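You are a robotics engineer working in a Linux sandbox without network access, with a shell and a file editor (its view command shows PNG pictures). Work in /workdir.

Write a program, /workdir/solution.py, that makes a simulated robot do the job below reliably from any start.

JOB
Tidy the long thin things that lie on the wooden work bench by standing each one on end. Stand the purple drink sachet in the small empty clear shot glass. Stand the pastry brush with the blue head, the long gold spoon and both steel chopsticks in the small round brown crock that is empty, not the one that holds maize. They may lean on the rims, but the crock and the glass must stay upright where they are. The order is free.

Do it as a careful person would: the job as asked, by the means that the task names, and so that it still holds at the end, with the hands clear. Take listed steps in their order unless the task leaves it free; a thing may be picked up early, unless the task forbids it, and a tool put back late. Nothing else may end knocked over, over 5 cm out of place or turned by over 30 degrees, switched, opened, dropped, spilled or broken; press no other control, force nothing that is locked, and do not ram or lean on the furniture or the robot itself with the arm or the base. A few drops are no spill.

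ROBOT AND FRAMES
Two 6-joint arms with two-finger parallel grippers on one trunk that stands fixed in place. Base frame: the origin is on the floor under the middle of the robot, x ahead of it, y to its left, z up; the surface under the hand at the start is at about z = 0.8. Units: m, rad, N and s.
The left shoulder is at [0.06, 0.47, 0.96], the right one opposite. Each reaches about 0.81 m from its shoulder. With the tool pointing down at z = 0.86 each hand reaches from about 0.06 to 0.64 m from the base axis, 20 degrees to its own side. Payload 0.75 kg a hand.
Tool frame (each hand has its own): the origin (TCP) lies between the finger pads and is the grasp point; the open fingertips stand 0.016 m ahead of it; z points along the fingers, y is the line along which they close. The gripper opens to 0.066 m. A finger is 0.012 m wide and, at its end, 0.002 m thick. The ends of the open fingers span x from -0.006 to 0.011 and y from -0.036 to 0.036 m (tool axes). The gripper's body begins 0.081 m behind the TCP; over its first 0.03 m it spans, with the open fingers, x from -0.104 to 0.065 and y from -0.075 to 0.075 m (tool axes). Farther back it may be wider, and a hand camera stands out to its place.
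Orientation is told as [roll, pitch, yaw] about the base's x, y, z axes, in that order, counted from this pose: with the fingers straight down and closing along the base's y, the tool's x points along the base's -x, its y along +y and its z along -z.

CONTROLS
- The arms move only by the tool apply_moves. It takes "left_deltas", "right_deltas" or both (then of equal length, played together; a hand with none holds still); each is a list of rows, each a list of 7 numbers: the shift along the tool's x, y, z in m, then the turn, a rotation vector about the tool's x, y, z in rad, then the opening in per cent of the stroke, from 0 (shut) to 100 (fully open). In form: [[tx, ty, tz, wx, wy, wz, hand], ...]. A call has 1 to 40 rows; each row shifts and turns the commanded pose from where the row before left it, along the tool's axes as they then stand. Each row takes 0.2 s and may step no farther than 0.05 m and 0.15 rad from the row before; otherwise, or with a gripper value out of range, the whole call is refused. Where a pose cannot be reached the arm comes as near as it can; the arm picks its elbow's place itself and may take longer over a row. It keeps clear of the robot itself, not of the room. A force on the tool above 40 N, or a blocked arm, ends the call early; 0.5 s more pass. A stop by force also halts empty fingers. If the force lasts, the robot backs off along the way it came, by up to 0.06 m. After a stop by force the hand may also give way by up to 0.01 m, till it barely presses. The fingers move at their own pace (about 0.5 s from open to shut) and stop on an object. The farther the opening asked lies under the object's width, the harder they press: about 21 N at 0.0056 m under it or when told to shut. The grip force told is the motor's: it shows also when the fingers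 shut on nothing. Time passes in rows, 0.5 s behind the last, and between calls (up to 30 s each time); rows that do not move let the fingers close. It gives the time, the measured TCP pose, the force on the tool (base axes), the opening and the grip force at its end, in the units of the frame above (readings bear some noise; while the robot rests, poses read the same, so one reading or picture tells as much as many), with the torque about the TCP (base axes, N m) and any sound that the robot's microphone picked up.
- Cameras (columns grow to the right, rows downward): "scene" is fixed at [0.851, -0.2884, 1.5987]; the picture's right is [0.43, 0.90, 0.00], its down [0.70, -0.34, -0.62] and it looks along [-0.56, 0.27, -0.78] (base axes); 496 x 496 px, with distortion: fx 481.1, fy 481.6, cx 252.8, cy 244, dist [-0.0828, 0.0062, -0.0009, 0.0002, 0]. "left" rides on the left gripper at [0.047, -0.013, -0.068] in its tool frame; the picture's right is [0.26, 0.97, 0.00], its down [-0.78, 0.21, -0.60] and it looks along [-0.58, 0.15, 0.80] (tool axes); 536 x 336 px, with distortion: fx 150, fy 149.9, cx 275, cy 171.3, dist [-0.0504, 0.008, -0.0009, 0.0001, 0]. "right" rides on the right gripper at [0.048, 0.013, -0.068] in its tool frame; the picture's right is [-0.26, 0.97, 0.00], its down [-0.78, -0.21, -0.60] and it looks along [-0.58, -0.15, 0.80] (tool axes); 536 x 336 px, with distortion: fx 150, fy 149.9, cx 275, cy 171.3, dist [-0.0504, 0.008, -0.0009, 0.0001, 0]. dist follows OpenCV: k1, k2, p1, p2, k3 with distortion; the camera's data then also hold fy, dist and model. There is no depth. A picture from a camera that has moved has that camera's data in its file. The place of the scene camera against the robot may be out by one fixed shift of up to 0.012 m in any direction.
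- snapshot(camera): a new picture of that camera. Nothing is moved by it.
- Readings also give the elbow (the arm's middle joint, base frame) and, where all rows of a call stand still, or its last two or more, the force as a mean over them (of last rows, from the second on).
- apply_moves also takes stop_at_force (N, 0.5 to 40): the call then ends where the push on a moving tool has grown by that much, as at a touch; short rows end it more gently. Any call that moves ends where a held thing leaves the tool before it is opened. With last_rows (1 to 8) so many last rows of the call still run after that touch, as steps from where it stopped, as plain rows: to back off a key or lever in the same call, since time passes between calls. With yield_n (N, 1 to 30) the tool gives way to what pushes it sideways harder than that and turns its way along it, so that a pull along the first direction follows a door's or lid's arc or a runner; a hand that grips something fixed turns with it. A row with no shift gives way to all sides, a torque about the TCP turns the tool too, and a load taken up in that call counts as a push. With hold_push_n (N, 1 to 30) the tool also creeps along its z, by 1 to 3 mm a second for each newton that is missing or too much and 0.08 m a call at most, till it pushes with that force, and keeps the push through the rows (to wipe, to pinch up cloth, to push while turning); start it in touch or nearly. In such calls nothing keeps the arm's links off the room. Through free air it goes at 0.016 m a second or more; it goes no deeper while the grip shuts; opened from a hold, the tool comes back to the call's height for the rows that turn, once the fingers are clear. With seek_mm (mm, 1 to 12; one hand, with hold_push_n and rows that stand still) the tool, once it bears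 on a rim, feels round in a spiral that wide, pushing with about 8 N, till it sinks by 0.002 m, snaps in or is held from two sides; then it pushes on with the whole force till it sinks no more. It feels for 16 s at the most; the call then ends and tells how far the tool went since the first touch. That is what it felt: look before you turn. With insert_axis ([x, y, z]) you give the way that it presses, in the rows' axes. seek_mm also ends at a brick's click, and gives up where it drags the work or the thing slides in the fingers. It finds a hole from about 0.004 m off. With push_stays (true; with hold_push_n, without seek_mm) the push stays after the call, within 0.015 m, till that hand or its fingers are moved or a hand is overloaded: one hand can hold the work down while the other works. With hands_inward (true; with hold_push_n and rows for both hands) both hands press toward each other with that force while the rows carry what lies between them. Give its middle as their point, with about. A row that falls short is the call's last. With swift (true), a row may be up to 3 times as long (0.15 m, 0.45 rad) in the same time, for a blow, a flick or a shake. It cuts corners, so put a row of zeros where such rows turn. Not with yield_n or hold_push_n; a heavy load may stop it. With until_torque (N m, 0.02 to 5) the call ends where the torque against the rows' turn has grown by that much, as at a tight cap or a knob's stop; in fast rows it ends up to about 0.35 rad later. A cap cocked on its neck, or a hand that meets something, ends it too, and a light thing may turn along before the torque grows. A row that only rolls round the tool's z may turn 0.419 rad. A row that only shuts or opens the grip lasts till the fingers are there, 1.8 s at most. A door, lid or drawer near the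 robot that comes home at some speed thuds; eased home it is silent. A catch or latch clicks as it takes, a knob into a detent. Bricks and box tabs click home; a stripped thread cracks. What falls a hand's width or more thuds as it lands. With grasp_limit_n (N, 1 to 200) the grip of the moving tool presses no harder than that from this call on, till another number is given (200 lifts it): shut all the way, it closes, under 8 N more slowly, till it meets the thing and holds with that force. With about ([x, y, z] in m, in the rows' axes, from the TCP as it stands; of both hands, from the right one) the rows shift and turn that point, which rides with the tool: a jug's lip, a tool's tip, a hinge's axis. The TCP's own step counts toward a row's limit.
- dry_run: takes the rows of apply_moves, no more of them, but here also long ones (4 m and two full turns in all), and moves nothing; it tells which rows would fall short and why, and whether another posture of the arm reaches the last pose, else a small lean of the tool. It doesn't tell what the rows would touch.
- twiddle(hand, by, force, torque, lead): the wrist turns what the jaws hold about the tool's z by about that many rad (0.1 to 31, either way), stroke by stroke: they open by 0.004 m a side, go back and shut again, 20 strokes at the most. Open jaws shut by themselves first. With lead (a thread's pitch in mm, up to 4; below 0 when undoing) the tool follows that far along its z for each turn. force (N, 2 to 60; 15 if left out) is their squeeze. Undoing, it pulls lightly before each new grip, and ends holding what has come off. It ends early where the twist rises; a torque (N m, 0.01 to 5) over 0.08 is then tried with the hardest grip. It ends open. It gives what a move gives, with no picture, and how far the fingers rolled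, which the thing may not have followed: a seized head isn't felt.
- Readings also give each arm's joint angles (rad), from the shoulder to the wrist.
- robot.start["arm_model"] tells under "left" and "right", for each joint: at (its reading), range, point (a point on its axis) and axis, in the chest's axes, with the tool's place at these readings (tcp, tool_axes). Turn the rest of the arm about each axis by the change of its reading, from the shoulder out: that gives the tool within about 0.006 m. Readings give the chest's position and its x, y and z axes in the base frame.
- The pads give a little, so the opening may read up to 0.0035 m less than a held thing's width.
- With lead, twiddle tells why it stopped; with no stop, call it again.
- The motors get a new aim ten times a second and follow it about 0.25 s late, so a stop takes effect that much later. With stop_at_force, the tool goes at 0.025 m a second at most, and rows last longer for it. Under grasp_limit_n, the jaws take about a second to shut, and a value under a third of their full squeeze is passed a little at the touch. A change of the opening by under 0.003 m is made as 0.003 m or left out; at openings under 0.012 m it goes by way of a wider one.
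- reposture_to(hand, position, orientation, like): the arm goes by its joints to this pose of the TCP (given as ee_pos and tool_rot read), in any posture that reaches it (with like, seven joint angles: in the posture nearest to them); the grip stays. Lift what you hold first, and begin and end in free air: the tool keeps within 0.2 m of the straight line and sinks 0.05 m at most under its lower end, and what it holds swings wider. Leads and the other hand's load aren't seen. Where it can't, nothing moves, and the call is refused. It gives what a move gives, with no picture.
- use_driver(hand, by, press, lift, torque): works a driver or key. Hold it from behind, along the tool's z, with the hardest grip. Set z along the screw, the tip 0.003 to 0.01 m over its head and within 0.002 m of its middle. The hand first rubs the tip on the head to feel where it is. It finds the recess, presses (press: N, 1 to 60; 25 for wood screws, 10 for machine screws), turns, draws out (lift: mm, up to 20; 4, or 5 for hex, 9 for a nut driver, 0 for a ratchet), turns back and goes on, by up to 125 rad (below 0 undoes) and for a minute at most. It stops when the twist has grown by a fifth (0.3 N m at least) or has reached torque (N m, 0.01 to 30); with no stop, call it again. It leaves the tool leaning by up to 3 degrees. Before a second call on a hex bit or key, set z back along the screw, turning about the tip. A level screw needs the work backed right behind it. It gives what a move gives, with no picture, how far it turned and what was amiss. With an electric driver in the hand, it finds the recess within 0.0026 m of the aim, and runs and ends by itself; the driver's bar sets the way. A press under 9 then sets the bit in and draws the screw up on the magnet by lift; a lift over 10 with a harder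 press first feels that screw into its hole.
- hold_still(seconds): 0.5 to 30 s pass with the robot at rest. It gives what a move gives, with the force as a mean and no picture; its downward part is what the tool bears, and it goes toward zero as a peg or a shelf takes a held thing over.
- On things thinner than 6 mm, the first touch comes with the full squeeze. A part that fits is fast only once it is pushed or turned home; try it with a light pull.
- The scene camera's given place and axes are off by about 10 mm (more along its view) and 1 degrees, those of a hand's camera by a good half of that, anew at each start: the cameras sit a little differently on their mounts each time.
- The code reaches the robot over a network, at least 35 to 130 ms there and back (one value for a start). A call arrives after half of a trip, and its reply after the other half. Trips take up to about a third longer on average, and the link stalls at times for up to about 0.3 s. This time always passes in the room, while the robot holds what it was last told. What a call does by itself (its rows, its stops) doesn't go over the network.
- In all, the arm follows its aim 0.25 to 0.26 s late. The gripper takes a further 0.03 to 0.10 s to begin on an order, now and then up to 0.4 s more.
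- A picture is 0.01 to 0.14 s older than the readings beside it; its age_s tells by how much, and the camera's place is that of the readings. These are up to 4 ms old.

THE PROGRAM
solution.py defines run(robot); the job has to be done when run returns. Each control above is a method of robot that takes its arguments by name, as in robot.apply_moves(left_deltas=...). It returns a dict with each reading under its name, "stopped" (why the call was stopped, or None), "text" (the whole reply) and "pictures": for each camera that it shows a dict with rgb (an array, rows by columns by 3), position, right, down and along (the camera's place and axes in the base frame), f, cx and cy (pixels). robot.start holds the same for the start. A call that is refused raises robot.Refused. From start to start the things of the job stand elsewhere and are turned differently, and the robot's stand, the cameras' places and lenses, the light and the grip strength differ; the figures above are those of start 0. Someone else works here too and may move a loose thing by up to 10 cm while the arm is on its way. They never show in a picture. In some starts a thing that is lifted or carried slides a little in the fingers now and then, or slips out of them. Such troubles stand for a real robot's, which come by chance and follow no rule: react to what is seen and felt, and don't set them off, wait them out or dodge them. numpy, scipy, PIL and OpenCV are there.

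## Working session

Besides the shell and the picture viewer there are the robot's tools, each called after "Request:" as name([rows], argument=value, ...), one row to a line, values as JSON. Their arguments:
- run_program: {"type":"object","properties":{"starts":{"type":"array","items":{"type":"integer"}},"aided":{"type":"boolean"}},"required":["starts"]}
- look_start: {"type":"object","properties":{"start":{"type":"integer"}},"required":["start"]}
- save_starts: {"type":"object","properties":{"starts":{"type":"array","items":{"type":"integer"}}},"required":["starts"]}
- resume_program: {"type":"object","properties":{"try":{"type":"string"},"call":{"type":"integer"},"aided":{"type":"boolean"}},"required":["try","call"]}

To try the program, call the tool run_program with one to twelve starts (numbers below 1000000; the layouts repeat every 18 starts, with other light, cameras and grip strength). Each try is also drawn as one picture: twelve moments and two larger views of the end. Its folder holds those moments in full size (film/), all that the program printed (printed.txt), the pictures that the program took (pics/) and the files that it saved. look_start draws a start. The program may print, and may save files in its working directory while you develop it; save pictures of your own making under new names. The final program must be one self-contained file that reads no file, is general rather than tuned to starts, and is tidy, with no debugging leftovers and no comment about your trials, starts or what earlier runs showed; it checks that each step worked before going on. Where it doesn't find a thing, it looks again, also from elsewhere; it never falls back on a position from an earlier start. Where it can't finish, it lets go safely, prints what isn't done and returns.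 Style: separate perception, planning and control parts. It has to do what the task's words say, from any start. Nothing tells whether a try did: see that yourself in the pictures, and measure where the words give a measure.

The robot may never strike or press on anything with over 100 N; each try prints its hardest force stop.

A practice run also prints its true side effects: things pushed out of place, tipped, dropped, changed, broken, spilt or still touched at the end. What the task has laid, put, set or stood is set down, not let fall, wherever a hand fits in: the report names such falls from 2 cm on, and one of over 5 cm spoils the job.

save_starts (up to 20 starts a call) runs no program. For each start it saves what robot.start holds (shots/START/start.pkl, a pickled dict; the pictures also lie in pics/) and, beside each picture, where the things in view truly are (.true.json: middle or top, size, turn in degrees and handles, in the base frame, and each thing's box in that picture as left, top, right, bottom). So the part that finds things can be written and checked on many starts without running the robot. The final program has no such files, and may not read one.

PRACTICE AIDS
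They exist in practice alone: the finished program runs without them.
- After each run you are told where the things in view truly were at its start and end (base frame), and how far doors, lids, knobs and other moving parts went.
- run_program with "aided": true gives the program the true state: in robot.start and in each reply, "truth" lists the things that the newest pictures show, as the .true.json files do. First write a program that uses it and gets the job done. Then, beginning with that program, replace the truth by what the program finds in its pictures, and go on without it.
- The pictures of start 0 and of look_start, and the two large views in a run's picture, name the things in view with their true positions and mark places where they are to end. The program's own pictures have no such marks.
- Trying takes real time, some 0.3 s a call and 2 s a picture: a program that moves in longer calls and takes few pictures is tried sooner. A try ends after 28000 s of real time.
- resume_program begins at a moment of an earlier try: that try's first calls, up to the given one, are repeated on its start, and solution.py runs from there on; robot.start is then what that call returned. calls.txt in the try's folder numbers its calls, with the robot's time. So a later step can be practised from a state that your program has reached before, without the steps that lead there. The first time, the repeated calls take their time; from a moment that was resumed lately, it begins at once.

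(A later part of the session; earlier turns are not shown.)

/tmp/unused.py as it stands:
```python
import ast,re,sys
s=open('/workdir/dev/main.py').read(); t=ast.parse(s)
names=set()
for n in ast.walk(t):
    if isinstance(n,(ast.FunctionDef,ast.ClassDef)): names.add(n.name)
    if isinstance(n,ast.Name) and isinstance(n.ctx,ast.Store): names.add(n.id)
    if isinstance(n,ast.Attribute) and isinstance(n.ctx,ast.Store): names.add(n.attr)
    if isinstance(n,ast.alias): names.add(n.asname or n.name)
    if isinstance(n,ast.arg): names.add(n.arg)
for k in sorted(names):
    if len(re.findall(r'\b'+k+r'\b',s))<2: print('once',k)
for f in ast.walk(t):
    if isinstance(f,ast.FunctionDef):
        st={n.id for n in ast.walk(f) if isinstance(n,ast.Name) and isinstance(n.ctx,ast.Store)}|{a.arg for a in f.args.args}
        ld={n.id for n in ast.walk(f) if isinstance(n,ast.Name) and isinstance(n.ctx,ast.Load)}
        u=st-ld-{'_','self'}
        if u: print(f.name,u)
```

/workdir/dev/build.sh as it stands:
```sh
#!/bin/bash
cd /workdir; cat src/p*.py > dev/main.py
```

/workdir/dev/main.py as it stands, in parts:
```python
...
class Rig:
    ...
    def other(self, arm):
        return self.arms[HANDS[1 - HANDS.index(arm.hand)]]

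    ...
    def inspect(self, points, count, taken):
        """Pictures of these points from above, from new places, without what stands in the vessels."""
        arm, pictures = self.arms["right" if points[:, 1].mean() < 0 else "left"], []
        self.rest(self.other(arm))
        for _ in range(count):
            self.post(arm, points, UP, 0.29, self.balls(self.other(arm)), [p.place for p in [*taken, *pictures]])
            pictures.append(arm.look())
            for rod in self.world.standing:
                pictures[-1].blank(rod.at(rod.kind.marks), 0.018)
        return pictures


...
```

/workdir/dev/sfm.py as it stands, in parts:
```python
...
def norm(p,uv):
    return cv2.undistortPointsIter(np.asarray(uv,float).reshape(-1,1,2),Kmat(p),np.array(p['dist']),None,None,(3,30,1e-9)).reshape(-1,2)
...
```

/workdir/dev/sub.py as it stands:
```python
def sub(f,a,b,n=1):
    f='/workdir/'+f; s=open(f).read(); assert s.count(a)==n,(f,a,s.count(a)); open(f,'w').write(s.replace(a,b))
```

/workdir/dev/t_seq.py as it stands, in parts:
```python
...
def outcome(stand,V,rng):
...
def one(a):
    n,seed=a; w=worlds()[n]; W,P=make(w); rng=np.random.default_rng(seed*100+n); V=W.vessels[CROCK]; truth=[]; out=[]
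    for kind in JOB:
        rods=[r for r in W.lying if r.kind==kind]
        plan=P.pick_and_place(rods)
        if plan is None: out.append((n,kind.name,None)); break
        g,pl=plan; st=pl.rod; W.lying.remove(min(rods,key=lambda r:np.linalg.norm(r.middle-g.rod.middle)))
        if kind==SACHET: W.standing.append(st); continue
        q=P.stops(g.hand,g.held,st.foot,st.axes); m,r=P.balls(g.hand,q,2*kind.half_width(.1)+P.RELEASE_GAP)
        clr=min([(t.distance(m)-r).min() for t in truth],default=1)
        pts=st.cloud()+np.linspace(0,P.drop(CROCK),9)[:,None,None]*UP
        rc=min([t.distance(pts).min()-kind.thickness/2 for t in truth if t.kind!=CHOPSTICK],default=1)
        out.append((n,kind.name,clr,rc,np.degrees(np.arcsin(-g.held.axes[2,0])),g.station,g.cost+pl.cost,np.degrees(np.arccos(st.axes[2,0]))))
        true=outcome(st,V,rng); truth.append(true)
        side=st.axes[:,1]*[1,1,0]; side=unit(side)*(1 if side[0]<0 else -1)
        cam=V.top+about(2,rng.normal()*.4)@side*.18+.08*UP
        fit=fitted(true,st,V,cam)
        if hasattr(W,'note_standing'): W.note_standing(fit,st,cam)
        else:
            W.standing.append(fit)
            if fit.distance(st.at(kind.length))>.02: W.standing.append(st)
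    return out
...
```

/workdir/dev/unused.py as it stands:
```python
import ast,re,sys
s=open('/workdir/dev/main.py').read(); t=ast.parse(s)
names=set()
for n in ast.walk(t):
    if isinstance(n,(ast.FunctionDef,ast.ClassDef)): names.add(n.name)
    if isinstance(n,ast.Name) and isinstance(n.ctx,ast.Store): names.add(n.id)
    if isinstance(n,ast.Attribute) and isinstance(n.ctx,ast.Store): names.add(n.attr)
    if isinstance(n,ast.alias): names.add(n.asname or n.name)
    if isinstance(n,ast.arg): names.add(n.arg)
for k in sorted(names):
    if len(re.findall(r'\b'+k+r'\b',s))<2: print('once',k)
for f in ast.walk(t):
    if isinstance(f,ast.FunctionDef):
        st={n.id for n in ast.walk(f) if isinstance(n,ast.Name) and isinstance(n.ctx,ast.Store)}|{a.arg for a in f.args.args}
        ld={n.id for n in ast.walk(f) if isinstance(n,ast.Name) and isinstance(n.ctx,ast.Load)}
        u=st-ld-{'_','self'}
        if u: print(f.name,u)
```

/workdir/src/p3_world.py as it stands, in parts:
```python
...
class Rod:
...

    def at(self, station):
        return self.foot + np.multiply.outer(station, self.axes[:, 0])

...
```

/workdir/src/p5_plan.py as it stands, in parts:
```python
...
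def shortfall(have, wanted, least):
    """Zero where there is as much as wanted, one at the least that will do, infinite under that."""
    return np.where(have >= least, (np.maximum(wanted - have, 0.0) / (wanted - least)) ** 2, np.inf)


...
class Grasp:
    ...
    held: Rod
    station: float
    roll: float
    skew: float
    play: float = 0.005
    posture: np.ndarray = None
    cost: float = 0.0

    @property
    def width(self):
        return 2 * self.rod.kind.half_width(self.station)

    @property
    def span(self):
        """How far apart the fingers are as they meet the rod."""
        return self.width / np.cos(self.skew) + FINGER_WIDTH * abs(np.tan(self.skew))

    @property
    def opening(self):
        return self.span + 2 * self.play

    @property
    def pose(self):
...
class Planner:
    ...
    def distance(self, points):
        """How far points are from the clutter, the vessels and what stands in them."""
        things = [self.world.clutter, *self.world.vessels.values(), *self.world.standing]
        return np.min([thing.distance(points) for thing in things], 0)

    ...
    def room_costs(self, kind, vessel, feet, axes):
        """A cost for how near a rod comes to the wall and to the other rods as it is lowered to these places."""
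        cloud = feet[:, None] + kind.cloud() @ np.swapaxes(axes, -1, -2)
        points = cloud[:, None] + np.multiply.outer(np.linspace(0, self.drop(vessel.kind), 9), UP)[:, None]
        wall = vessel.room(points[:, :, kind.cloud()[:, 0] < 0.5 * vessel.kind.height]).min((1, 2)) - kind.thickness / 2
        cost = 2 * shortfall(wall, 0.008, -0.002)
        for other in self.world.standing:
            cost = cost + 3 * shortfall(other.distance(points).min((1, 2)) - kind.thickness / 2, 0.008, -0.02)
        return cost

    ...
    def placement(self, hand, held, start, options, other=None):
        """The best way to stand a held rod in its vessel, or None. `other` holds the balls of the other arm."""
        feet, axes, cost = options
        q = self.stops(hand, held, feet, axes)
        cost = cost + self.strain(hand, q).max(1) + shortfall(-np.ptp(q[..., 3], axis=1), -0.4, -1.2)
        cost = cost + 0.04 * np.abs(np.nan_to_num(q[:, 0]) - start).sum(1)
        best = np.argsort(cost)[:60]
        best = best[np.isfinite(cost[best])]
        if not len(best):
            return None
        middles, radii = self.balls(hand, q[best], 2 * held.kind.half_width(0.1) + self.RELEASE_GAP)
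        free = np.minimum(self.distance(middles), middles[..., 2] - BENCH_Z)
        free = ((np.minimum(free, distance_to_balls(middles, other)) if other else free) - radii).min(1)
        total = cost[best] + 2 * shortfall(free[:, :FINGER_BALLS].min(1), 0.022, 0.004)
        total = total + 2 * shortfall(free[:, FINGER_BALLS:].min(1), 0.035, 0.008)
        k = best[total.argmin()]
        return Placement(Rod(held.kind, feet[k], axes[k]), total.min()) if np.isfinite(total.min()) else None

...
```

```bash
cd /workdir/dev; python - <<'EOF'
from sub import sub
sub('src/p5_plan.py',"cost = cost + 3 * shortfall(other.distance(points).min((1, 2)) - kind.thickness / 2, 0.008, -0.02)",
"cost = cost + 8 * shortfall(other.distance(points).min((1, 2)) - kind.thickness / 2, 0.012, -0.02)")
sub('src/p5_plan.py',"""        k = best[total.argmin()]
""","""        for rod in self.world.standing:
            total = total + shortfall((rod.distance(middles) - radii).min((1, 2)), rod.sway, 0.0)
        k = best[total.argmin()]
""")
sub('src/p3_world.py',"""    def at(self, station):
        return self.foot""","""    @property
    def sway(self):
        \"\"\"How far from here a standing rod's top may be: the more it leans, the farther it slides along the rim.\"\"\"
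        return 0.025 + 0.45 * self.kind.length * np.linalg.norm(self.axes[:2, 0])

    def at(self, station):
        return self.foot""")
EOF
sh build.sh; export OMP_NUM_THREADS=1; time python t_seq.py 8
```

```text
no plan []
brush 144 hand<0: 0 <8mm: 0 | rod<0: 0 <4mm: 0 tilt [(-15, 32), (0, 32), (10, 48), (20, 32)] st [(140, 72), (155, 40), (185, 32)] cost 0.59 max 1.87 lean 9.2
spoon 144 hand<0: 0 <8mm: 0 | rod<0: 6 <4mm: 24 tilt [(0, 58), (10, 34), (20, 49), (30, 3)] st [(140, 77), (155, 19), (170, 21), (185, 27)] cost 0.95 max 2.60 lean 12.0
stick 288 hand<0: 1 <8mm: 6 | rod<0: 6 <4mm: 23 tilt [(-15, 22), (0, 152), (10, 75), (20, 14), (30, 4), (40, 21)] st [(140, 30), (155, 81), (170, 73), (185, 37), (200, 67)] cost 1.30 max 5.46 lean 4.5
real	3m7.429s
user	5m37.386s
sys	0m6.771s
```

```bash
cd /workdir/dev; python - <<'EOF'
from sub import sub
sub('src/p5_plan.py',"total = total + shortfall((rod.distance","total = total + 6 * shortfall((rod.distance")
EOF
sh build.sh; export OMP_NUM_THREADS=1; time python t_seq.py 8
```

```text
no plan []
brush 144 hand<0: 0 <8mm: 0 | rod<0: 0 <4mm: 0 tilt [(-15, 32), (0, 32), (10, 48), (20, 32)] st [(140, 72), (155, 40), (185, 32)] cost 0.59 max 1.87 lean 9.2
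spoon 144 hand<0: 0 <8mm: 0 | rod<0: 14 <4mm: 27 tilt [(0, 56), (10, 33), (20, 55)] st [(140, 83), (155, 13), (170, 24), (185, 24)] cost 0.98 max 2.83 lean 12.0
stick 288 hand<0: 1 <8mm: 3 | rod<0: 11 <4mm: 40 tilt [(-15, 59), (0, 127), (10, 67), (20, 9), (30, 3), (40, 23)] st [(140, 14), (155, 42), (170, 58), (185, 48), (200, 126)] cost 1.83 max 10.55 lean 4.5
real	2m50.526s
user	5m12.569s
sys	0m5.997s
```

```bash
cd /workdir/dev; python - <<'EOF'
from sub import sub
sub('src/p5_plan.py',"total = total + 6 * shortfall((rod.distance","total = total + 2 * shortfall((rod.distance")
sub('dev/t_seq.py',"""        true=outcome(st,V,rng)""","""        if clr<.01:
            t=min(truth,key=lambda t:(t.distance(m)-r).min()); D=t.distance(m)-r; i,j=np.unravel_index(D.argmin(),D.shape)
            ds=lambda t:'l%.0f b%.0f top%s'%(np.degrees(np.arccos(t.axes[2,0])),np.degrees(np.arctan2(t.axes[1,0],t.axes[0,0])),np.round(1000*(t.at(t.kind.length)-V.top)))
            f=[s for s in W.standing if s.kind==t.kind][0]
            print(n,'%.0f stop%d ball%d'%(1000*clr,i,j),t.kind.name[-5:],ds(t),'fit',ds(f),'%.0f'%(1000*(f.distance(m)-r).min()),'t%.0f s%.0f'%(out[-1][4],1000*g.station),flush=True)
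        true=outcome(st,V,rng)""")
EOF
sh build.sh; export OMP_NUM_THREADS=1; time python t_seq.py 20
```

```text
5 2 stop3 ball0 stick l7 b-175 top[-50.   4. 128.] fit l8 b170 top[-54.  18. 128.] 16 t-15 s200
5 9 stop3 ball0 stick l7 b173 top[-49.  11. 128.] fit l7 b161 top[-48.  22. 128.] 19 t-15 s200
5 -0 stop3 ball18 stick l28 b-167 top[-88. -14. 103.] fit l26 b174 top[-83.  14. 108.] 23 t-15 s200
5 7 stop3 ball16 stick l27 b-173 top[-88.  -6. 105.] fit l24 b165 top[-78.  21. 111.] 29 t-15 s200
5 9 stop3 ball0 stick l7 b174 top[-49.  11. 128.] fit l6 b144 top[-37.  22. 129.] 21 t-15 s200
7 8 stop3 ball5 stick l9 b162 top[-49.  23. 127.] fit l4 b132 top[-29.  24. 130.] 17 t20 s200
5 8 stop3 ball10 brush l11 b-109 top[-16. -49. 109.] fit l11 b-110 top[-16. -49. 109.] 8 t30 s200
5 7 stop3 ball0 stick l9 b172 top[-52.   9. 128.] fit l7 b156 top[-47.  15. 128.] 12 t-15 s200
8 5 stop3 ball6 stick l9 b149 top[-49.  21. 128.] fit l6 b-174 top[-43.  -0. 129.] 20 t0 s200
10 9 stop3 ball20 brush l12 b-151 top[-47. -26. 108.] fit l12 b-146 top[-45. -28. 108.] 10 t20 s200
10 9 stop3 ball21 brush l12 b-151 top[-46. -26. 108.] fit l12 b-148 top[-45. -27. 108.] 9 t20 s200
10 8 stop3 ball21 brush l11 b-145 top[-43. -29. 109.] fit l11 b-151 top[-44. -25. 109.] 9 t20 s200
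10 9 stop3 ball18 stick l31 b-65 top[ 43. -81.  99.] fit l31 b-38 top[ 70. -59.  98.] 42 t0 s200
10 -3 stop3 ball12 stick l21 b-77 top[ 25. -73. 115.] fit l10 b-24 top[ 36. -31. 127.] 21 t0 s200
10 10 stop3 ball20 brush l11 b-161 top[-47. -19. 109.] fit l11 b-150 top[-44. -25. 109.] 9 t20 s200
10 9 stop3 ball21 brush l10 b-146 top[-41. -26. 110.] fit l9 b-150 top[-42. -24. 110.] 10 t20 s200
10 3 stop3 ball18 stick l28 b-70 top[ 36. -81. 103.] fit l18 b-17 top[ 55. -34. 119.] 35 t0 s200
10 7 stop3 ball21 brush l12 b-144 top[-44. -30. 108.] fit l11 b-153 top[-45. -25. 109.] 10 t20 s200
10 8 stop3 ball21 brush l10 b-145 top[-41. -27. 110.] fit l10 b-146 top[-42. -27. 110.] 8 t20 s200
10 2 stop3 ball14 stick l22 b-72 top[ 30. -72. 114.] fit l19 b-34 top[ 55. -45. 118.] 32 t0 s200
10 9 stop3 ball6 stick l7 b-64 top[ 25. -42. 128.] fit l6 b-39 top[ 31. -30. 129.] 19 t0 s200
10 9 stop3 ball21 brush l12 b-151 top[-46. -26. 108.] fit l11 b-157 top[-46. -23. 109.] 11 t20 s200
10 10 stop3 ball21 brush l13 b-152 top[-48. -26. 108.] fit l11 b-140 top[-41. -28. 109.] 8 t20 s200
10 3 stop3 ball16 stick l28 b-95 top[  3. -87. 104.] fit l28 b-63 top[ 52. -79. 103.] 18 t0 s200
13 6 stop3 ball5 brush l14 b-112 top[-17. -55. 106.] fit l13 b-86 top[  2. -53. 108.] 19 t10 s200
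13 9 stop3 ball22 brush l11 b-90 top[  0. -51. 109.] fit l11 b-94 top[ -2. -50. 109.] 10 t20 s200
13 8 stop3 ball22 brush l11 b-87 top[  2. -52. 109.] fit l11 b-93 top[ -1. -50. 109.] 10 t20 s200
no plan []
brush 360 hand<0: 0 <8mm: 0 | rod<0: 0 <4mm: 0 tilt [(-15, 80), (0, 80), (10, 120), (20, 80)] st [(140, 180), (155, 100), (185, 80)] cost 0.59 max 1.87 lean 9.2
spoon 360 hand<0: 0 <8mm: 0 | rod<0: 17 <4mm: 54 tilt [(0, 142), (10, 83), (20, 127), (30, 8)] st [(140, 200), (155, 39), (170, 53), (185, 68)] cost 0.97 max 2.86 lean 12.0
stick 720 hand<0: 2 <8mm: 13 | rod<0: 19 <4mm: 69 tilt [(-15, 90), (0, 379), (10, 160), (20, 33), (30, 7), (40, 51)] st [(140, 56), (155, 151), (170, 154), (185, 144), (200, 215)] cost 1.47 max 7.61 lean 4.5
real	6m51.442s
user	12m31.978s
sys	0m14.259s
```

```bash
cd /workdir; cat src/p2_cam.py; sh dev/build.sh; cp dev/main.py solution.py; awk 'length>120' solution.py; cd dev; python unused.py
```

```text
# ----------------------------------------------------------------------------------------------------------------
# Perception: cameras and their calibration
# ----------------------------------------------------------------------------------------------------------------

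class Picture:
    """One picture with its camera. `place` and `axes` are the told pose until the calibration corrects them."""

    def __init__(self, data, hand, posture):
        self.rgb = np.ascontiguousarray(data["rgb"], np.uint8)
        self.hand, self.posture = hand, posture
        self.told_place = self.place = np.array(data["position"], float)
        axes = np.array([data["right"], data["down"], data["along"]], float).T
        self.told_axes = self.axes = Rotation.from_matrix(axes).as_matrix()
        self.focal = np.array([data["f"], data.get("fy", data["f"])], float)
        self.centre = np.array([data["cx"], data["cy"]], float) - 0.5
        self.dist = np.array(data.get("dist", np.zeros(5)), float)
        self.free = np.ones(self.rgb.shape[:2], bool)

    @cached_property
    def tones(self):
        """Log brightness, redness and blueness of each pixel, less the bench's. NaN where the own fingers are."""
        red, green, blue = cv2.split(cv2.GaussianBlur(np.log(self.rgb + np.float32(20)), (0, 0), 0.6))
        tones = cv2.merge([(red + green + blue) / 3, 2.5 * (red - green), 2 * blue - red - green])
        tones[~self.free] = np.nan
        spots = level_grid(np.arange(0.36, 0.6, 0.01), np.arange(-0.6, 0.6, 0.01), BENCH_Z).reshape(-1, 3)
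        spots = spots[self.shows(spots)]
        spots = spots[np.argsort(np.linalg.norm(spots - self.place, axis=1))[:900]]
        values = sample(tones, self.project(spots), np.nan) if len(spots) else tones[self.free]
        return tones - np.nanmedian(values, 0)

    def blank(self, points, radius):
        """Takes what lies within a radius of these points out of the picture."""
        local = (points - self.place) @ self.axes
        sizes = self.focal[0] * radius / np.maximum(local[:, 2], 0.02)
        free = self.free.astype(np.uint8)
        for (column, row), size in zip(self.pixels(local), sizes):
            cv2.circle(free, (round(column), round(row)), round(size), 0, -1)
        self.free = free > 0

    def shows(self, points):
        return sample(self.free.astype(np.float32), self.project(points)) > 0.99

    def pixels(self, local):
        """Pixels of points given in the camera's axes; far outside the picture for points that it can't show."""
        depth = np.maximum(local[..., 2], 1e-6)
        x, y = local[..., 0] / depth, local[..., 1] / depth
        r2 = x * x + y * y
        k1, k2, p1, p2, k3 = self.dist
        corner = 1.5 * ((np.array(self.rgb.shape[1::-1]) / 2 / self.focal) ** 2).sum()
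        hidden = (r2 > corner) | (local[..., 2] < 0.005)
        r2 = np.minimum(r2, corner)
        gain = 1 + r2 * (k1 + r2 * (k2 + r2 * k3))
        bent = np.stack([x * gain + 2 * p1 * x * y + p2 * (r2 + 2 * x * x),
                         y * gain + p1 * (r2 + 2 * y * y) + 2 * p2 * x * y], -1)
        return np.where(hidden[..., None], -1e4, bent * self.focal + self.centre)

    def project(self, points):
        return self.pixels((points - self.place) @ self.axes)

    def local_rays(self, pixels):
        matrix = np.array([[self.focal[0], 0, self.centre[0]], [0, self.focal[1], self.centre[1]], [0, 0, 1]])
        flat = cv2.undistortPointsIter(np.asarray(pixels, float).reshape(-1, 1, 2), matrix, self.dist, None, None,
                                       (cv2.TERM_CRITERIA_COUNT, 20, 0)).reshape(-1, 2)
        return unit(np.c_[flat, np.ones(len(flat))])


def sample(image, pixels, outside=0.0):
    """Bilinear samples of an image at an array of (column, row) pairs."""
    flat = pixels.reshape(-1, 2).astype(np.float32)
    width = 1024
    padded = np.zeros((-(-len(flat) // width) * width, 2), np.float32)
    padded[:len(flat)] = flat
    values = cv2.remap(image, padded.reshape(-1, width, 2), None, cv2.INTER_LINEAR,
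                       borderMode=cv2.BORDER_CONSTANT, borderValue=(outside,) * 4)
    return values.reshape((-1,) + image.shape[2:])[:len(flat)].reshape(pixels.shape[:-1] + image.shape[2:])


def finger_distance(pictures):
    """Signed distance in pixels to the open fingers' outline: the part that stays dark in one hand's pictures."""
    zoom = 3
    bright = np.percentile([p.rgb.max(2) for p in pictures], 85, axis=0).astype(np.float32)
    low, high = np.percentile(bright[90:220, 170:380], [8, 75])
    big = cv2.resize(bright, None, fx=zoom, fy=zoom, interpolation=cv2.INTER_CUBIC)
    parts, _ = ndimage.label(big < (low + high) / 2)
    large = np.flatnonzero(np.bincount(parts.ravel()) > 0.01 * parts.size)
    fingers = np.isin(parts, large[large > 0])
    distance = np.where(fingers, 0.5 - ndimage.distance_transform_edt(fingers),
                        ndimage.distance_transform_edt(~fingers) - 0.5) / zoom
    return cv2.resize(distance.astype(np.float32), bright.shape[::-1], interpolation=cv2.INTER_AREA)


def keypoints(picture):
    """Rays (camera axes) and descriptors of a picture's SIFT points."""
    grey = cv2.resize(cv2.cvtColor(picture.rgb, cv2.COLOR_RGB2GRAY), None, fx=2, fy=2, interpolation=cv2.INTER_CUBIC)
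    mask = cv2.resize(cv2.erode(picture.free.astype(np.uint8), np.ones((7, 7), np.uint8)), grey.shape[::-1])
    points, descriptors = cv2.SIFT_create(contrastThreshold=0.015).detectAndCompute(grey, mask)
    if descriptors is None:
        return np.zeros((0, 3)), np.zeros((0, 128), np.float32)
    small = np.array([p.size < 16 for p in points])
    pixels = (np.array([p.pt for p in points]) - 0.75) / 2
    return picture.local_rays(pixels[small]), np.sqrt(descriptors / descriptors.sum(1, keepdims=True))[small]


def match_keypoints(first, second, keys_a, keys_b, gate):
    """Pairs of rays that look alike and lie within `gate` rad of each other's epipolar plane."""
    (rays_a, looks_a), (rays_b, looks_b) = keys_a, keys_b
    if min(len(rays_a), len(rays_b)) < 10 or np.linalg.norm(second.place - first.place) < 0.02:
        return np.zeros((0, 3)), np.zeros((0, 3))
    a, b = (rays_a @ first.axes.T).astype(np.float32), (rays_b @ second.axes.T).astype(np.float32)
    base = unit(second.place - first.place).astype(np.float32)
    normals = unit(np.cross(base, a)).astype(np.float32)
    likeness = looks_a @ looks_b.T
    likeness[(np.abs(normals @ b.T) > gate) | ((a @ base)[:, None] < (b @ base)[None] - gate)] = 0
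    rows, best = np.arange(len(a)), likeness.argmax(1)
    top = likeness[rows, best]
    mutual = likeness.argmax(0)[best] == rows
    likeness[rows, best] = 0
    good = mutual & (top > 0.88) & (1 - top < 0.55 * (1 - likeness.max(1)))
    return rays_a[good], rays_b[best[good]]


def finger_outline():
    """Points (tool frame) on the edges that bound the open fingertips as the hand's camera sees them."""
    inner = STROKE / 2
    points = [(x, inner, TIP_Z) for x in (0.0015, 0.004, 0.006)]
    for back in (0.004, 0.009, 0.014):
        points += [(TIP_X[0] - FINGER_FLARE * back, inner, TIP_Z - back),
                   (TIP_X[1] + FINGER_FLARE * back, inner + 0.002 + FINGER_THICKENING * back, TIP_Z - back)]
    return np.concatenate([points, np.array(points) * [1, -1, 1]])


class Calibration:
    """Each arm's joint offsets and the true seat of its camera, found from the pictures themselves.

    It fits the points that several pictures share, the height of the bench top and the outline of the fingertips.
    """

    SPREAD = np.r_[0.005, 0.005, 0.006, 0.03, 0.03, 0.03, [0.006] * 3, [0.008] * 3]

    def __init__(self, arms, mounts):
        self.arms, self.mounts = arms, mounts
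        self.values = {hand: np.zeros(12) for hand in HANDS}
        self.fingers, self.free = {}, {}

    def offsets(self, hand):
        return self.values[hand][:6]

    def mount(self, hand, values=None):
        """The camera's place and axes in the tool frame."""
        values = self.values[hand] if values is None else values
        place, axes = self.mounts[hand]
        return place + axes @ values[6:9], axes @ turn(values[9:12])

    def camera_poses(self, hand, postures, places, axes, values):
        points, joint_axes = self.arms[hand].joint_axes(postures)
        places, axes = places + axes @ values[6:9], axes @ turn(values[9:12])
        for joint in range(5, -1, -1):
            shift = turn(joint_axes[:, joint] * values[joint])
            places, axes = points[:, joint] + apply(shift, places - points[:, joint]), shift @ axes
        return places, axes

    def correct(self, picture):
        places, axes = self.camera_poses(picture.hand, picture.posture[None], picture.told_place[None],
                                         picture.told_axes[None], self.values[picture.hand])
        picture.place, picture.axes = places[0], axes[0]
        picture.free = self.free.get(picture.hand, picture.free)
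        return picture

    def fit(self, pictures):
        """Calibrates from pictures taken with open fingers. Returns how many matched points agree with the result."""
        for hand in HANDS:
            self.fingers[hand] = finger_distance([p for p in pictures if p.hand == hand])
            self.free[hand] = self.fingers[hand] > 2.5
        keys = [keypoints(self.correct(p)) for p in pictures]
        agreeing = 0
        for gate, scales, fine in ((0.15, (6, 4, 3, 2, 1.5, 1, 1), False), (0.02, (1.5, 1, 1, 0.7, 0.5, 0.5), True)):
            found = [(i, j) + match_keypoints(pictures[i], pictures[j], keys[i], keys[j], gate)
                     for i, j in itertools.combinations(range(len(pictures)), 2)]
            matches = (np.concatenate([np.full(len(a), i) for i, _, a, _ in found]),
                       np.concatenate([np.full(len(a), j) for _, j, a, _ in found]),
                       np.concatenate([a for _, _, a, _ in found]), np.concatenate([b for _, _, _, b in found]))
            agreeing = self._adjust(pictures, matches, scales, fine)
            for picture in pictures:
                self.correct(picture)
        return agreeing

    def _errors(self, x, pictures, matches):
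        """Errors in pixels: off the epipolar plane, off the bench plane, off the fingers' outline."""
        places, axes, outline = np.zeros((len(pictures), 3)), np.zeros((len(pictures), 3, 3)), []
        for hand, values in zip(HANDS, x.reshape(2, 12)):
            own = [k for k, p in enumerate(pictures) if p.hand == hand]
            told = map(np.array, zip(*[(p.posture, p.told_place, p.told_axes) for p in pictures if p.hand == hand]))
            places[own], axes[own] = self.camera_poses(hand, *told, values)
            place, mount_axes = self.mount(hand, values)
            pixels = pictures[own[0]].pixels((finger_outline() - place) @ mount_axes)
            outline.append(ndimage.map_coordinates(self.fingers[hand], pixels.T[::-1], order=1, mode="nearest"))
        i, j, rays_a, rays_b = matches
        a, b, base = apply(axes[i], rays_a), apply(axes[j], rays_b), places[j] - places[i]
        normal_a, normal_b = np.cross(base, a), np.cross(base, b)
        focal = pictures[0].focal[0]
        epipolar = focal * (normal_a * b).sum(1) / np.sqrt((normal_a ** 2).sum(1) + (normal_b ** 2).sum(1))
        far_a = (BENCH_Z - places[i, 2]) / np.minimum(a[:, 2], -0.01)
        far_b = (BENCH_Z - places[j, 2]) / np.minimum(b[:, 2], -0.01)
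        gap = far_a[:, None] * a - far_b[:, None] * b - base
        along = unit(base[:, :2] + 1e-9)
        slant = np.hypot(far_a ** 2 / (places[i, 2] - BENCH_Z), far_b ** 2 / (places[j, 2] - BENCH_Z))
        bench = np.where(np.maximum(far_a, far_b) < 0.55, focal * (gap[:, :2] * along).sum(1) / slant, 100.0)
        return epipolar, bench, np.concatenate(outline)

    def _adjust(self, pictures, matches, scales, fine):
        """Gauss-Newton steps with a robust weight whose scale shrinks from step to step."""
        x = np.concatenate([self.values[hand] for hand in HANDS])
        spread = np.tile(self.SPREAD, 2)
        for scale in scales:
            epipolar, bench, outline = self._errors(x, pictures, matches)
            fits = 1 / (1 + (epipolar / scale) ** 2) ** 2
            weights = np.r_[fits, fine * fits / (1 + (bench / scale) ** 2) ** 2, fine * 8 / (1 + (outline / 3) ** 2)]
            errors = np.r_[epipolar, bench, outline]
            slopes = np.array([(np.concatenate(self._errors(x + step, pictures, matches)) - errors) / 1e-5
                               for step in 1e-5 * np.eye(len(x))])
            x = x - np.linalg.solve((slopes * weights) @ slopes.T + np.diag(spread ** -2.0),
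                                    slopes @ (weights * errors) + x / spread ** 2)
        self.values = dict(zip(HANDS, x.reshape(2, 12)))
        return int((np.abs(self._errors(x, pictures, matches)[0]) < 0.5).sum())
```

Request:
run_program(starts=[303,304,305,306,307,308,309,310,311,316], aided=false)

```text
start 303: the program ran to its end; ended at 410 s after 187 calls; force stops 0; side effects: none; picture: runs/018_start303/film.png
truly, at the start (base frame, m): drink sachet middle [0.48, -0.18, 0.804], turned -180.0 degrees; shot top [0.488, -0.128, 0.808], turned -5.0 degrees; pastry brush middle [0.447, -0.419, 0.806], turned 45.0 degrees; long spoon middle [0.455, 0.421, 0.802], turned 91.0 degrees; steel chopstick middle [0.466, -0.281, 0.802], turned -180.0 degrees; steel chopstick middle [0.424, 0.209, 0.802], turned -25.0 degrees; small crock middle [0.464, -0.007, 0.851], turned -92.0 degrees; small glass middle [0.489, -0.128, 0.828], turned -5.0 degrees; rice wine bowl middle [0.63, 0.142, 0.823], turned 90.0 degrees; steel cup middle [0.655, 0.01, 0.839], turned 90.0 degrees; soybean measuring cup middle [0.635, 0.27, 0.85], turned -90.0 degrees; stone mortar middle [0.665, -0.22, 0.843], turned 90.0 degrees; tea cup middle [0.675, -0.08, 0.833], turned 90.0 degrees; garlic clove middle [0.604, -0.375, 0.81], turned 90.0 degrees; side dish plate middle [0.62, -0.375, 0.81], turned 90.0 degrees; garlic clove middle [0.628, -0.375, 0.81], turned 90.0 degrees
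truly, at the end (base frame, m): drink sachet middle [0.487, -0.112, 0.868], turned 96.0 degrees; shot top [0.488, -0.128, 0.808], turned -5.0 degrees; pastry brush middle [0.431, -0.015, 0.907], turned 17.0 degrees; crock top [0.464, -0.007, 0.805], turned -92.0 degrees; long spoon middle [0.468, 0.029, 0.908], turned -100.0 degrees; steel chopstick middle [0.467, -0.044, 0.916], turned -93.0 degrees; steel chopstick middle [0.44, 0.023, 0.916], turned -65.0 degrees; hand vacuum power button middle [0.456, 0.8, 0.897], slid to -0.0 (shut 0.0, open 0.002); garlic clove middle [0.604, -0.375, 0.81], turned 90.0 degrees
truly, parts that move: hand vacuum power button slides from 0 (shut) to 2 (open) mm: -0 at the start, -0 to -0 on the way, -0 at the end
Done: each thing was seen to stand in its vessel.

start 304: the program ran to its end; ended at 403 s after 182 calls; force stops 0; side effects: none; picture: runs/018_start304/film.png
truly, at the start (base frame, m): drink sachet middle [0.448, -0.181, 0.804], turned 126.0 degrees; shot top [0.536, -0.167, 0.808], turned 166.0 degrees; pastry brush middle [0.472, -0.387, 0.806], turned -51.0 degrees; long spoon middle [0.399, 0.324, 0.802], turned -74.0 degrees; steel chopstick middle [0.364, -0.225, 0.802], turned 86.0 degrees; steel chopstick middle [0.46, 0.2, 0.802], turned -180.0 degrees; small crock middle [0.45, -0.008, 0.851], turned 128.0 degrees; small glass middle [0.535, -0.167, 0.828], turned 166.0 degrees; rice wine bowl middle [0.63, 0.092, 0.823], turned 90.0 degrees; soybean measuring cup middle [0.635, 0.22, 0.85], turned -90.0 degrees
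truly, at the end (base frame, m): drink sachet middle [0.554, -0.17, 0.867], turned 175.0 degrees; shot top [0.537, -0.167, 0.808], turned 167.0 degrees; pastry brush middle [0.482, 0.0, 0.907], turned -165.0 degrees; crock top [0.45, -0.008, 0.805], turned 128.0 degrees; long spoon middle [0.415, -0.003, 0.9], turned -23.0 degrees; steel chopstick middle [0.458, -0.042, 0.917], turned -71.0 degrees; steel chopstick middle [0.451, 0.029, 0.917], turned 89.0 degrees; garlic clove middle [0.604, -0.425, 0.81], turned 90.0 degrees; hand vacuum middle [0.536, 0.75, 0.821], turned -180.0 degrees; side dish plate middle [0.62, -0.425, 0.81], turned 90.0 degrees; garlic clove middle [0.628, -0.425, 0.81], turned 90.0 degrees
truly, parts that move: hand vacuum power button slides from 0 (shut) to 2 (open) mm: -0 at the start, -0 to -0 on the way, -0 at the end
Done: each thing was seen to stand in its vessel.

start 305: the program ran to its end; ended at 405 s after 181 calls; force stops 0; side effects: none; picture: runs/018_start305/film.png
truly, at the start (base frame, m): drink sachet middle [0.48, -0.18, 0.804], turned -180.0 degrees; shot top [0.516, -0.109, 0.808], turned 59.0 degrees; pastry brush middle [0.39, -0.357, 0.806], turned 67.0 degrees; long spoon middle [0.393, 0.345, 0.802], turned -27.0 degrees; steel chopstick middle [0.467, -0.226, 0.802], turned 172.0 degrees; steel chopstick middle [0.421, 0.13, 0.802], turned 2.0 degrees; small crock middle [0.477, 0.013, 0.851], turned -14.0 degrees; small glass middle [0.517, -0.108, 0.828], turned 59.0 degrees; rice wine bowl middle [0.63, 0.142, 0.823], turned 90.0 degrees; steel cup middle [0.655, 0.01, 0.839], turned 90.0 degrees; soybean measuring cup middle [0.635, 0.27, 0.85], turned -90.0 degrees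; tea cup middle [0.675, -0.08, 0.833], turned 90.0 degrees
truly, at the end (base frame, m): drink sachet middle [0.519, -0.092, 0.867], turned 77.0 degrees; shot top [0.516, -0.109, 0.808], turned 60.0 degrees; pastry brush middle [0.509, 0.021, 0.906], turned -169.0 degrees; crock top [0.477, 0.013, 0.805], turned -14.0 degrees; long spoon middle [0.442, 0.023, 0.909], turned -12.0 degrees; steel chopstick middle [0.47, -0.023, 0.916], turned -110.0 degrees; steel chopstick middle [0.477, 0.049, 0.916], turned -88.0 degrees; garlic clove middle [0.604, -0.375, 0.81], turned 90.0 degrees
truly, parts that move: hand vacuum power button slides from 0 (shut) to 2 (open) mm: -0 at the start, -0 to -0 on the way, -0 at the end
Done: each thing was seen to stand in its vessel.

start 306: the program ran to its end; ended at 407 s after 176 calls; force stops 0; side effects: none; picture: runs/018_start306/film.png
truly, at the start (base frame, m): drink sachet middle [0.514, -0.194, 0.804], turned 4.0 degrees; shot top [0.53, -0.099, 0.808], turned -3.0 degrees; pastry brush middle [0.376, -0.348, 0.806], turned -54.0 degrees; long spoon middle [0.434, 0.209, 0.802], turned 5.0 degrees; steel chopstick middle [0.456, -0.228, 0.802], turned 3.0 degrees; steel chopstick middle [0.402, 0.147, 0.802], turned -8.0 degrees; small crock middle [0.415, -0.089, 0.851], turned -8.0 degrees; small glass middle [0.531, -0.099, 0.828], turned -3.0 degrees; rice wine bowl middle [0.63, 0.142, 0.823], turned 90.0 degrees; stone mortar middle [0.665, -0.22, 0.843], turned 90.0 degrees; garlic clove middle [0.604, -0.375, 0.81], turned 90.0 degrees; steel cup middle [0.655, 0.01, 0.839], turned 90.0 degrees; side dish plate middle [0.62, -0.375, 0.81], turned 90.0 degrees; garlic clove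 middle [0.628, -0.375, 0.81], turned 90.0 degrees; soybean measuring cup middle [0.635, 0.27, 0.85], turned -90.0 degrees; tea cup middle [0.675, -0.08, 0.833], turned 90.0 degrees
truly, at the end (base frame, m): drink sachet middle [0.536, -0.083, 0.867], turned -113.0 degrees; shot top [0.53, -0.099, 0.808], turned -3.0 degrees; pastry brush middle [0.447, -0.082, 0.907], turned -165.0 degrees; crock top [0.415, -0.089, 0.805], turned -9.0 degrees; long spoon middle [0.385, -0.073, 0.908], turned -32.0 degrees; steel chopstick middle [0.415, -0.126, 0.917], turned 95.0 degrees; steel chopstick middle [0.423, -0.053, 0.917], turned -101.0 degrees; garlic clove middle [0.604, -0.375, 0.81], turned 90.0 degrees
truly, parts that move: hand vacuum power button slides from 0 (shut) to 2 (open) mm: -0 at the start, -0 to -0 on the way, -0 at the end
Done: each thing was seen to stand in its vessel.

start 307: the program ran to its end; ended at 428 s after 193 calls; force stops 0; side effects: none; picture: runs/018_start307/film.png
truly, at the start (base frame, m): drink sachet middle [0.444, -0.189, 0.804], turned -162.0 degrees; shot top [0.574, -0.007, 0.808], turned -144.0 degrees; pastry brush middle [0.356, -0.374, 0.806], turned 127.0 degrees; long spoon middle [0.408, 0.353, 0.802], turned 46.0 degrees; steel chopstick middle [0.45, -0.23, 0.802], turned -180.0 degrees; steel chopstick middle [0.44, 0.143, 0.802], turned 58.0 degrees; small crock middle [0.429, -0.072, 0.851], turned 169.0 degrees; small glass middle [0.573, -0.008, 0.828], turned -144.0 degrees; rice wine bowl middle [0.63, 0.142, 0.823], turned 90.0 degrees; steel cup middle [0.655, 0.01, 0.839], turned 90.0 degrees; soybean measuring cup middle [0.635, 0.27, 0.85], turned -90.0 degrees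; tea cup middle [0.675, -0.08, 0.833], turned 90.0 degrees; stone mortar middle [0.665, -0.22, 0.843], turned 90.0 degrees
truly, at the end (base frame, m): drink sachet middle [0.576, 0.01, 0.867], turned 80.0 degrees; shot top [0.574, -0.007, 0.808], turned -144.0 degrees; pastry brush middle [0.462, -0.072, 0.907], turned -177.0 degrees; crock top [0.429, -0.072, 0.805], turned 169.0 degrees; long spoon middle [0.406, -0.043, 0.908], turned -52.0 degrees; steel chopstick middle [0.43, -0.11, 0.916], turned -83.0 degrees; steel chopstick middle [0.444, -0.04, 0.917], turned -92.0 degrees; garlic clove middle [0.604, -0.375, 0.81], turned 90.0 degrees
truly, parts that move: hand vacuum power button slides from 0 (shut) to 2 (open) mm: -0 at the start, -0 to -0 on the way, -0 at the end
Setback with the long spoon: it no longer lies where it was seen.
Done: each thing was seen to stand in its vessel.

start 308: the program ran to its end; ended at 1076 s after 392 calls; force stops 0; side effects: none; picture: runs/018_start308/film.png
truly, at the start (base frame, m): drink sachet middle [0.395, -0.147, 0.804], turned -95.0 degrees; shot top [0.52, -0.118, 0.808], turned 60.0 degrees; pastry brush middle [0.43, -0.38, 0.806], turned -21.0 degrees; long spoon middle [0.423, 0.409, 0.802], turned -35.0 degrees; steel chopstick middle [0.45, -0.23, 0.802], turned -180.0 degrees; steel chopstick middle [0.38, 0.234, 0.802], turned 3.0 degrees; small crock middle [0.468, 0.061, 0.851], turned -18.0 degrees; small glass middle [0.521, -0.117, 0.828], turned 60.0 degrees; stone mortar middle [0.665, -0.22, 0.843], turned 90.0 degrees; garlic clove middle [0.604, -0.375, 0.81], turned 90.0 degrees; rice wine bowl middle [0.63, 0.142, 0.823], turned 90.0 degrees; side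 dish plate middle [0.62, -0.375, 0.81], turned 90.0 degrees; garlic clove middle [0.628, -0.375, 0.81], turned 90.0 degrees; tea cup middle [0.675, -0.08, 0.833], turned 90.0 degrees; steel cup middle [0.655, 0.01, 0.839], turned 90.0 degrees; wooden pestle middle [0.715, -0.335, 0.895], turned 90.0 degrees
truly, at the end (base frame, m): drink sachet middle [0.536, -0.116, 0.868], turned 8.0 degrees; shot top [0.52, -0.118, 0.808], turned 60.0 degrees; pastry brush middle [0.501, 0.066, 0.905], turned -167.0 degrees; crock top [0.468, 0.061, 0.805], turned -18.0 degrees; long spoon middle [0.423, 0.409, 0.802], turned -35.0 degrees; steel chopstick middle [0.46, 0.094, 0.898], turned 92.0 degrees; steel chopstick middle [0.433, 0.046, 0.916], turned -165.0 degrees; garlic clove middle [0.604, -0.375, 0.81], turned 90.0 degrees; side dish plate middle [0.62, -0.375, 0.81], turned 90.0 degrees
truly, parts that move: hand vacuum power button slides from 0 (shut) to 2 (open) mm: -0 at the start, -0 to -0 on the way, -0 at the end
Setback with the drink sachet: it no longer lies where it was seen.
Setback with the long spoon: it was not found on the bench.
Setback with the long spoon: it was not found on the bench.
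Setback with the long spoon: it was not found on the bench.
Not done: a long spoon doesn't stand in the crock.
Not confirmed: a steel chopstick was let go in the crock, but wasn't seen there afterwards.

start 309: the program ran to its end; ended at 396 s after 182 calls; force stops 0; side effects: none; picture: runs/018_start309/film.png
truly, at the start (base frame, m): drink sachet middle [0.447, -0.194, 0.804], turned -32.0 degrees; shot top [0.55, -0.16, 0.808], turned 90.0 degrees; pastry brush middle [0.36, -0.418, 0.806], turned 123.0 degrees; long spoon middle [0.454, 0.341, 0.802], turned 54.0 degrees; steel chopstick middle [0.437, -0.267, 0.802], turned 176.0 degrees; steel chopstick middle [0.431, 0.112, 0.802], turned -141.0 degrees; small crock middle [0.53, -0.05, 0.851], turned 90.0 degrees; rice wine bowl middle [0.63, 0.092, 0.823], turned 90.0 degrees; small glass middle [0.55, -0.159, 0.828], turned 90.0 degrees; steel cup middle [0.655, -0.04, 0.839], turned 90.0 degrees; soybean measuring cup middle [0.635, 0.22, 0.85], turned -90.0 degrees; tea cup middle [0.675, -0.13, 0.833], turned 90.0 degrees; fresh tofu block middle [0.763, 0.065, 0.828]
truly, at the end (base frame, m): drink sachet middle [0.558, -0.145, 0.867], turned -123.0 degrees; shot top [0.55, -0.16, 0.808], turned 90.0 degrees; pastry brush middle [0.561, -0.04, 0.908], turned -165.0 degrees; crock top [0.53, -0.05, 0.805], turned 90.0 degrees; long spoon middle [0.499, -0.031, 0.906], turned -35.0 degrees; steel chopstick middle [0.527, -0.087, 0.902], turned -96.0 degrees; steel chopstick middle [0.534, -0.014, 0.917], turned 95.0 degrees; hand vacuum power button middle [0.456, 0.75, 0.897], slid to -0.0 (shut 0.0, open 0.002); garlic clove middle [0.604, -0.425, 0.81],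 turned 90.0 degrees; side dish plate middle [0.62, -0.425, 0.81], turned 90.0 degrees; garlic clove middle [0.628, -0.425, 0.81], turned 90.0 degrees; hand vacuum middle [0.536, 0.75, 0.821], turned -180.0 degrees
truly, parts that move: hand vacuum power button slides from 0 (shut) to 2 (open) mm: -0 at the start, -0 to -0 on the way, -0 at the end
Done: each thing was seen to stand in its vessel.

start 310: the program ran to its end; ended at 380 s after 176 calls; force stops 0; side effects: none; picture: runs/018_start310/film.png
truly, at the start (base frame, m): drink sachet middle [0.37, -0.136, 0.804], turned 114.0 degrees; shot top [0.462, -0.184, 0.808], turned 152.0 degrees; pastry brush middle [0.407, -0.395, 0.806], turned -33.0 degrees; long spoon middle [0.366, 0.426, 0.802], turned 51.0 degrees; steel chopstick middle [0.408, -0.278, 0.802], turned 3.0 degrees; steel chopstick middle [0.387, 0.186, 0.802], turned -2.0 degrees; small crock middle [0.463, 0.076, 0.851], turned 60.0 degrees; small glass middle [0.461, -0.183, 0.828], turned 152.0 degrees; rice wine bowl middle [0.63, 0.142, 0.823], turned 90.0 degrees; steel cup middle [0.655, 0.01, 0.839], turned 90.0 degrees; soybean measuring cup middle [0.635, 0.27, 0.85], turned -90.0 degrees; stone mortar middle [0.665, -0.22, 0.843], turned 90.0 degrees; tea cup middle [0.675, -0.08, 0.833], turned 90.0 degrees; garlic clove middle [0.604, -0.375, 0.81], turned 90.0 degrees; side dish plate middle [0.62, -0.375, 0.81], turned 90.0 degrees; garlic clove middle [0.628, -0.375, 0.81], turned 90.0 degrees
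truly, at the end (base frame, m): drink sachet middle [0.477, -0.192, 0.867], turned 145.0 degrees; shot top [0.462, -0.184, 0.808], turned 152.0 degrees; pastry brush middle [0.495, 0.082, 0.907], turned -161.0 degrees; crock top [0.463, 0.076, 0.805], turned 60.0 degrees; long spoon middle [0.429, 0.089, 0.907], turned -21.0 degrees; steel chopstick middle [0.461, 0.041, 0.917], turned 87.0 degrees; steel chopstick middle [0.47, 0.111, 0.917], turned -103.0 degrees; garlic clove middle [0.604, -0.375, 0.81], turned 90.0 degrees
truly, parts that move: hand vacuum power button slides from 0 (shut) to 2 (open) mm: -0 at the start, -0 to -0 on the way, -0 at the end
Done: each thing was seen to stand in its vessel.

start 311: the program ran to its end; ended at 410 s after 188 calls; force stops 0; side effects: none; picture: runs/018_start311/film.png
truly, at the start (base frame, m): drink sachet middle [0.516, -0.102, 0.804], turned -105.0 degrees; shot top [0.628, 0.072, 0.808], turned -91.0 degrees; pastry brush middle [0.49, -0.256, 0.806], turned -17.0 degrees; long spoon middle [0.413, 0.424, 0.802], turned 116.0 degrees; steel chopstick middle [0.5, -0.18, 0.802], turned -180.0 degrees; steel chopstick middle [0.444, 0.271, 0.802], turned -12.0 degrees; small crock middle [0.495, 0.146, 0.851], turned -103.0 degrees; soybean measuring cup middle [0.685, 0.32, 0.85], turned -90.0 degrees; small glass middle [0.628, 0.071, 0.828], turned -91.0 degrees; rice wine bowl middle [0.68, 0.192, 0.823], turned 90.0 degrees; steel cup middle [0.705, 0.06, 0.839], turned 90.0 degrees; stone mortar middle [0.715, -0.17, 0.843], turned 90.0 degrees; garlic clove middle [0.654, -0.325, 0.81], turned 90.0 degrees; side dish plate middle [0.67, -0.325, 0.81], turned 90.0 degrees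; tea cup middle [0.725, -0.03, 0.833], turned 90.0 degrees; garlic clove middle [0.678, -0.325, 0.81], turned 90.0 degrees
truly, at the end (base frame, m): drink sachet middle [0.611, 0.067, 0.867], turned -160.0 degrees; shot top [0.628, 0.072, 0.808], turned -91.0 degrees; pastry brush middle [0.485, 0.114, 0.907], turned 73.0 degrees; crock top [0.495, 0.146, 0.805], turned -103.0 degrees; long spoon middle [0.503, 0.182, 0.908], turned -101.0 degrees; steel chopstick middle [0.461, 0.136, 0.916], turned -143.0 degrees; steel chopstick middle [0.457, 0.152, 0.916], turned 7.0 degrees
Not confirmed: a drink sachet was let go in the shot glass, but wasn't seen there afterwards.

start 316: the program ran to its end; ended at 512 s after 242 calls; force stops 0; side effects: none; picture: runs/018_start316/film.png
truly, at the start (base frame, m): drink sachet middle [0.411, -0.129, 0.804], turned -159.0 degrees; shot top [0.416, -0.019, 0.808], turned -160.0 degrees; pastry brush middle [0.375, -0.305, 0.806], turned -135.0 degrees; long spoon middle [0.471, 0.451, 0.802], turned -17.0 degrees; steel chopstick middle [0.517, -0.188, 0.802], turned 99.0 degrees; steel chopstick middle [0.459, 0.316, 0.802], turned -15.0 degrees; small crock middle [0.463, 0.147, 0.851], turned -26.0 degrees; small glass middle [0.415, -0.019, 0.828], turned -160.0 degrees; rice wine bowl middle [0.63, 0.192, 0.823], turned 90.0 degrees; stone mortar middle [0.665, -0.17, 0.843], turned 90.0 degrees; tea cup middle [0.675, -0.03, 0.833], turned 90.0 degrees; steel cup middle [0.655, 0.06, 0.839], turned 90.0 degrees; soybean measuring cup middle [0.635, 0.32, 0.85], turned -90.0 degrees; garlic clove middle [0.604, -0.325, 0.81], turned 90.0 degrees; side dish plate middle [0.62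, -0.325, 0.81], turned 90.0 degrees; garlic clove middle [0.628, -0.325, 0.81], turned 90.0 degrees
truly, at the end (base frame, m): drink sachet middle [0.417, -0.003, 0.868], turned 89.0 degrees; shot top [0.416, -0.019, 0.808], turned -160.0 degrees; pastry brush middle [0.435, 0.127, 0.906], turned 38.0 degrees; long spoon middle [0.477, 0.181, 0.907], turned -109.0 degrees; steel chopstick middle [0.47, 0.11, 0.916], turned -82.0 degrees; steel chopstick middle [0.44, 0.173, 0.917], turned -45.0 degrees
truly, parts that move: hand vacuum power button slides from 0 (shut) to 2 (open) mm: -0 at the start, -0 to -0 on the way, -0 at the end
Setback with the steel chopstick: it no longer lies where it was seen.
Done: each thing was seen to stand in its vessel.
```

```bash
cd /workdir; cp solution.py dev/solution_018.py; ls runs/018_start308; ls runs/018_start308/pics | head -8; ls runs/018_start308/pics | wc -l; head -c 900 runs/018_start308/calls.txt; cat dev/t_mos.py | head -40; cat dev/rec.py
```

```text
calls.txt
film
film.png
pics
printed.txt
solution.py
000_left.json
000_left.png
000_right.json
000_right.png
000_scene.json
000_scene.png
007_right.json
007_right.png
316
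1 1.4 s reposture_to
2 4.8 s apply_moves
3 5.7 s reposture_to
4 12.5 s apply_moves
5 12.7 s snapshot
6 15.7 s apply_moves
7 15.8 s snapshot
8 18.3 s apply_moves
9 18.4 s snapshot
10 21.2 s apply_moves
11 21.4 s snapshot
12 23.8 s apply_moves
13 23.9 s snapshot
14 28.7 s apply_moves
15 28.8 s snapshot
16 31.1 s apply_moves
17 31.2 s snapshot
18 33.8 s apply_moves
19 33.9 s snapshot
20 38.0 s apply_moves
21 38.1 s snapshot
22 41.0 s apply_moves
23 41.1 s snapshot
24 46.0 s apply_moves
25 52.8 s apply_moves
26 52.9 s snapshot
27 56.0 s apply_moves
28 56.1 s snapshot
29 58.6 s apply_moves
30 58.8 s snapshot
31 61.6 s apply_moves
32 61.8 s snapshot
33 64.2 s apply_moves
34 64.3 s snapshot
35 69.0 s apply_moves
36 69.1 s snapshot
37 71.4 s apply_moves
38 71.5 s snapshot
39 74.2 s apply_moves
40 74.3 s snapshot
41 78.3 s apply_moves
42 78.5 s snapshot
43 81.3 s apply_moves
44 81.5 s snapshot
45from t_ortho import *
def load(run):
    s,log,x=pickle.load(open(f'/workdir/runs/{run}/log.pkl','rb')); return s,log,x
if __name__=='__main__':
    ims=[]
    for run in sys.argv[1:]:
        s,log,x=load(run); cal=x['cal']; pics=x['pics']
        for h in HANDS: v=cal.values[h]; print(h,np.degrees(v[:6]),v[6:9]*1000,np.degrees(v[9:]))
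        G=grid(); acc=0;W=1e-9
        for p in pics:
            u=p.project(G); d=np.linalg.norm(G-p.place,axis=-1)
            w=(sample(p.free.astype(np.float32),u)>.99)*((p.place[2]-.8)/d**2)**4
            acc=acc+sample(p.rgb,u)*w[...,None]; W=W+w
        im=(acc/W[...,None]).astype(np.uint8); draw_truth(im,int(run.split('start')[1])); ims.append(im)
    cv2.imwrite('pics/a.png',np.vstack(ims)[...,::-1])
import pickle,time
KEEP=('drink sachet','pastry brush','long spoon','steel chopstick','small crock','small glass')
class Rec:
    """Dev proxy: logs every call and reply."""
    def __init__(s,robot): s.r=robot; s.start=robot.start; s.Refused=robot.Refused; s.log=[]; s.truth=robot.start.get('truth'); s.last=robot.start
    def __getattr__(s,name):
        f=getattr(s.r,name)
        def call(**k):
            try: r=f(**k)
            except s.Refused as e: s.log.append((name,k,{'refused':str(e)})); raise
            d={q:v for q,v in r.items() if q not in('pictures',)}
            if d.get('truth'): s.truth=d['truth']=[t for t in d['truth'] if t['name'] in KEEP]
            s.log.append((name,k,d))
            if 'left_ee_pos' in r: s.last=r
            return r
        return call
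    def save(s,extra=None): pickle.dump((dict(s.start),s.log,extra),open('log.pkl','wb'))
```

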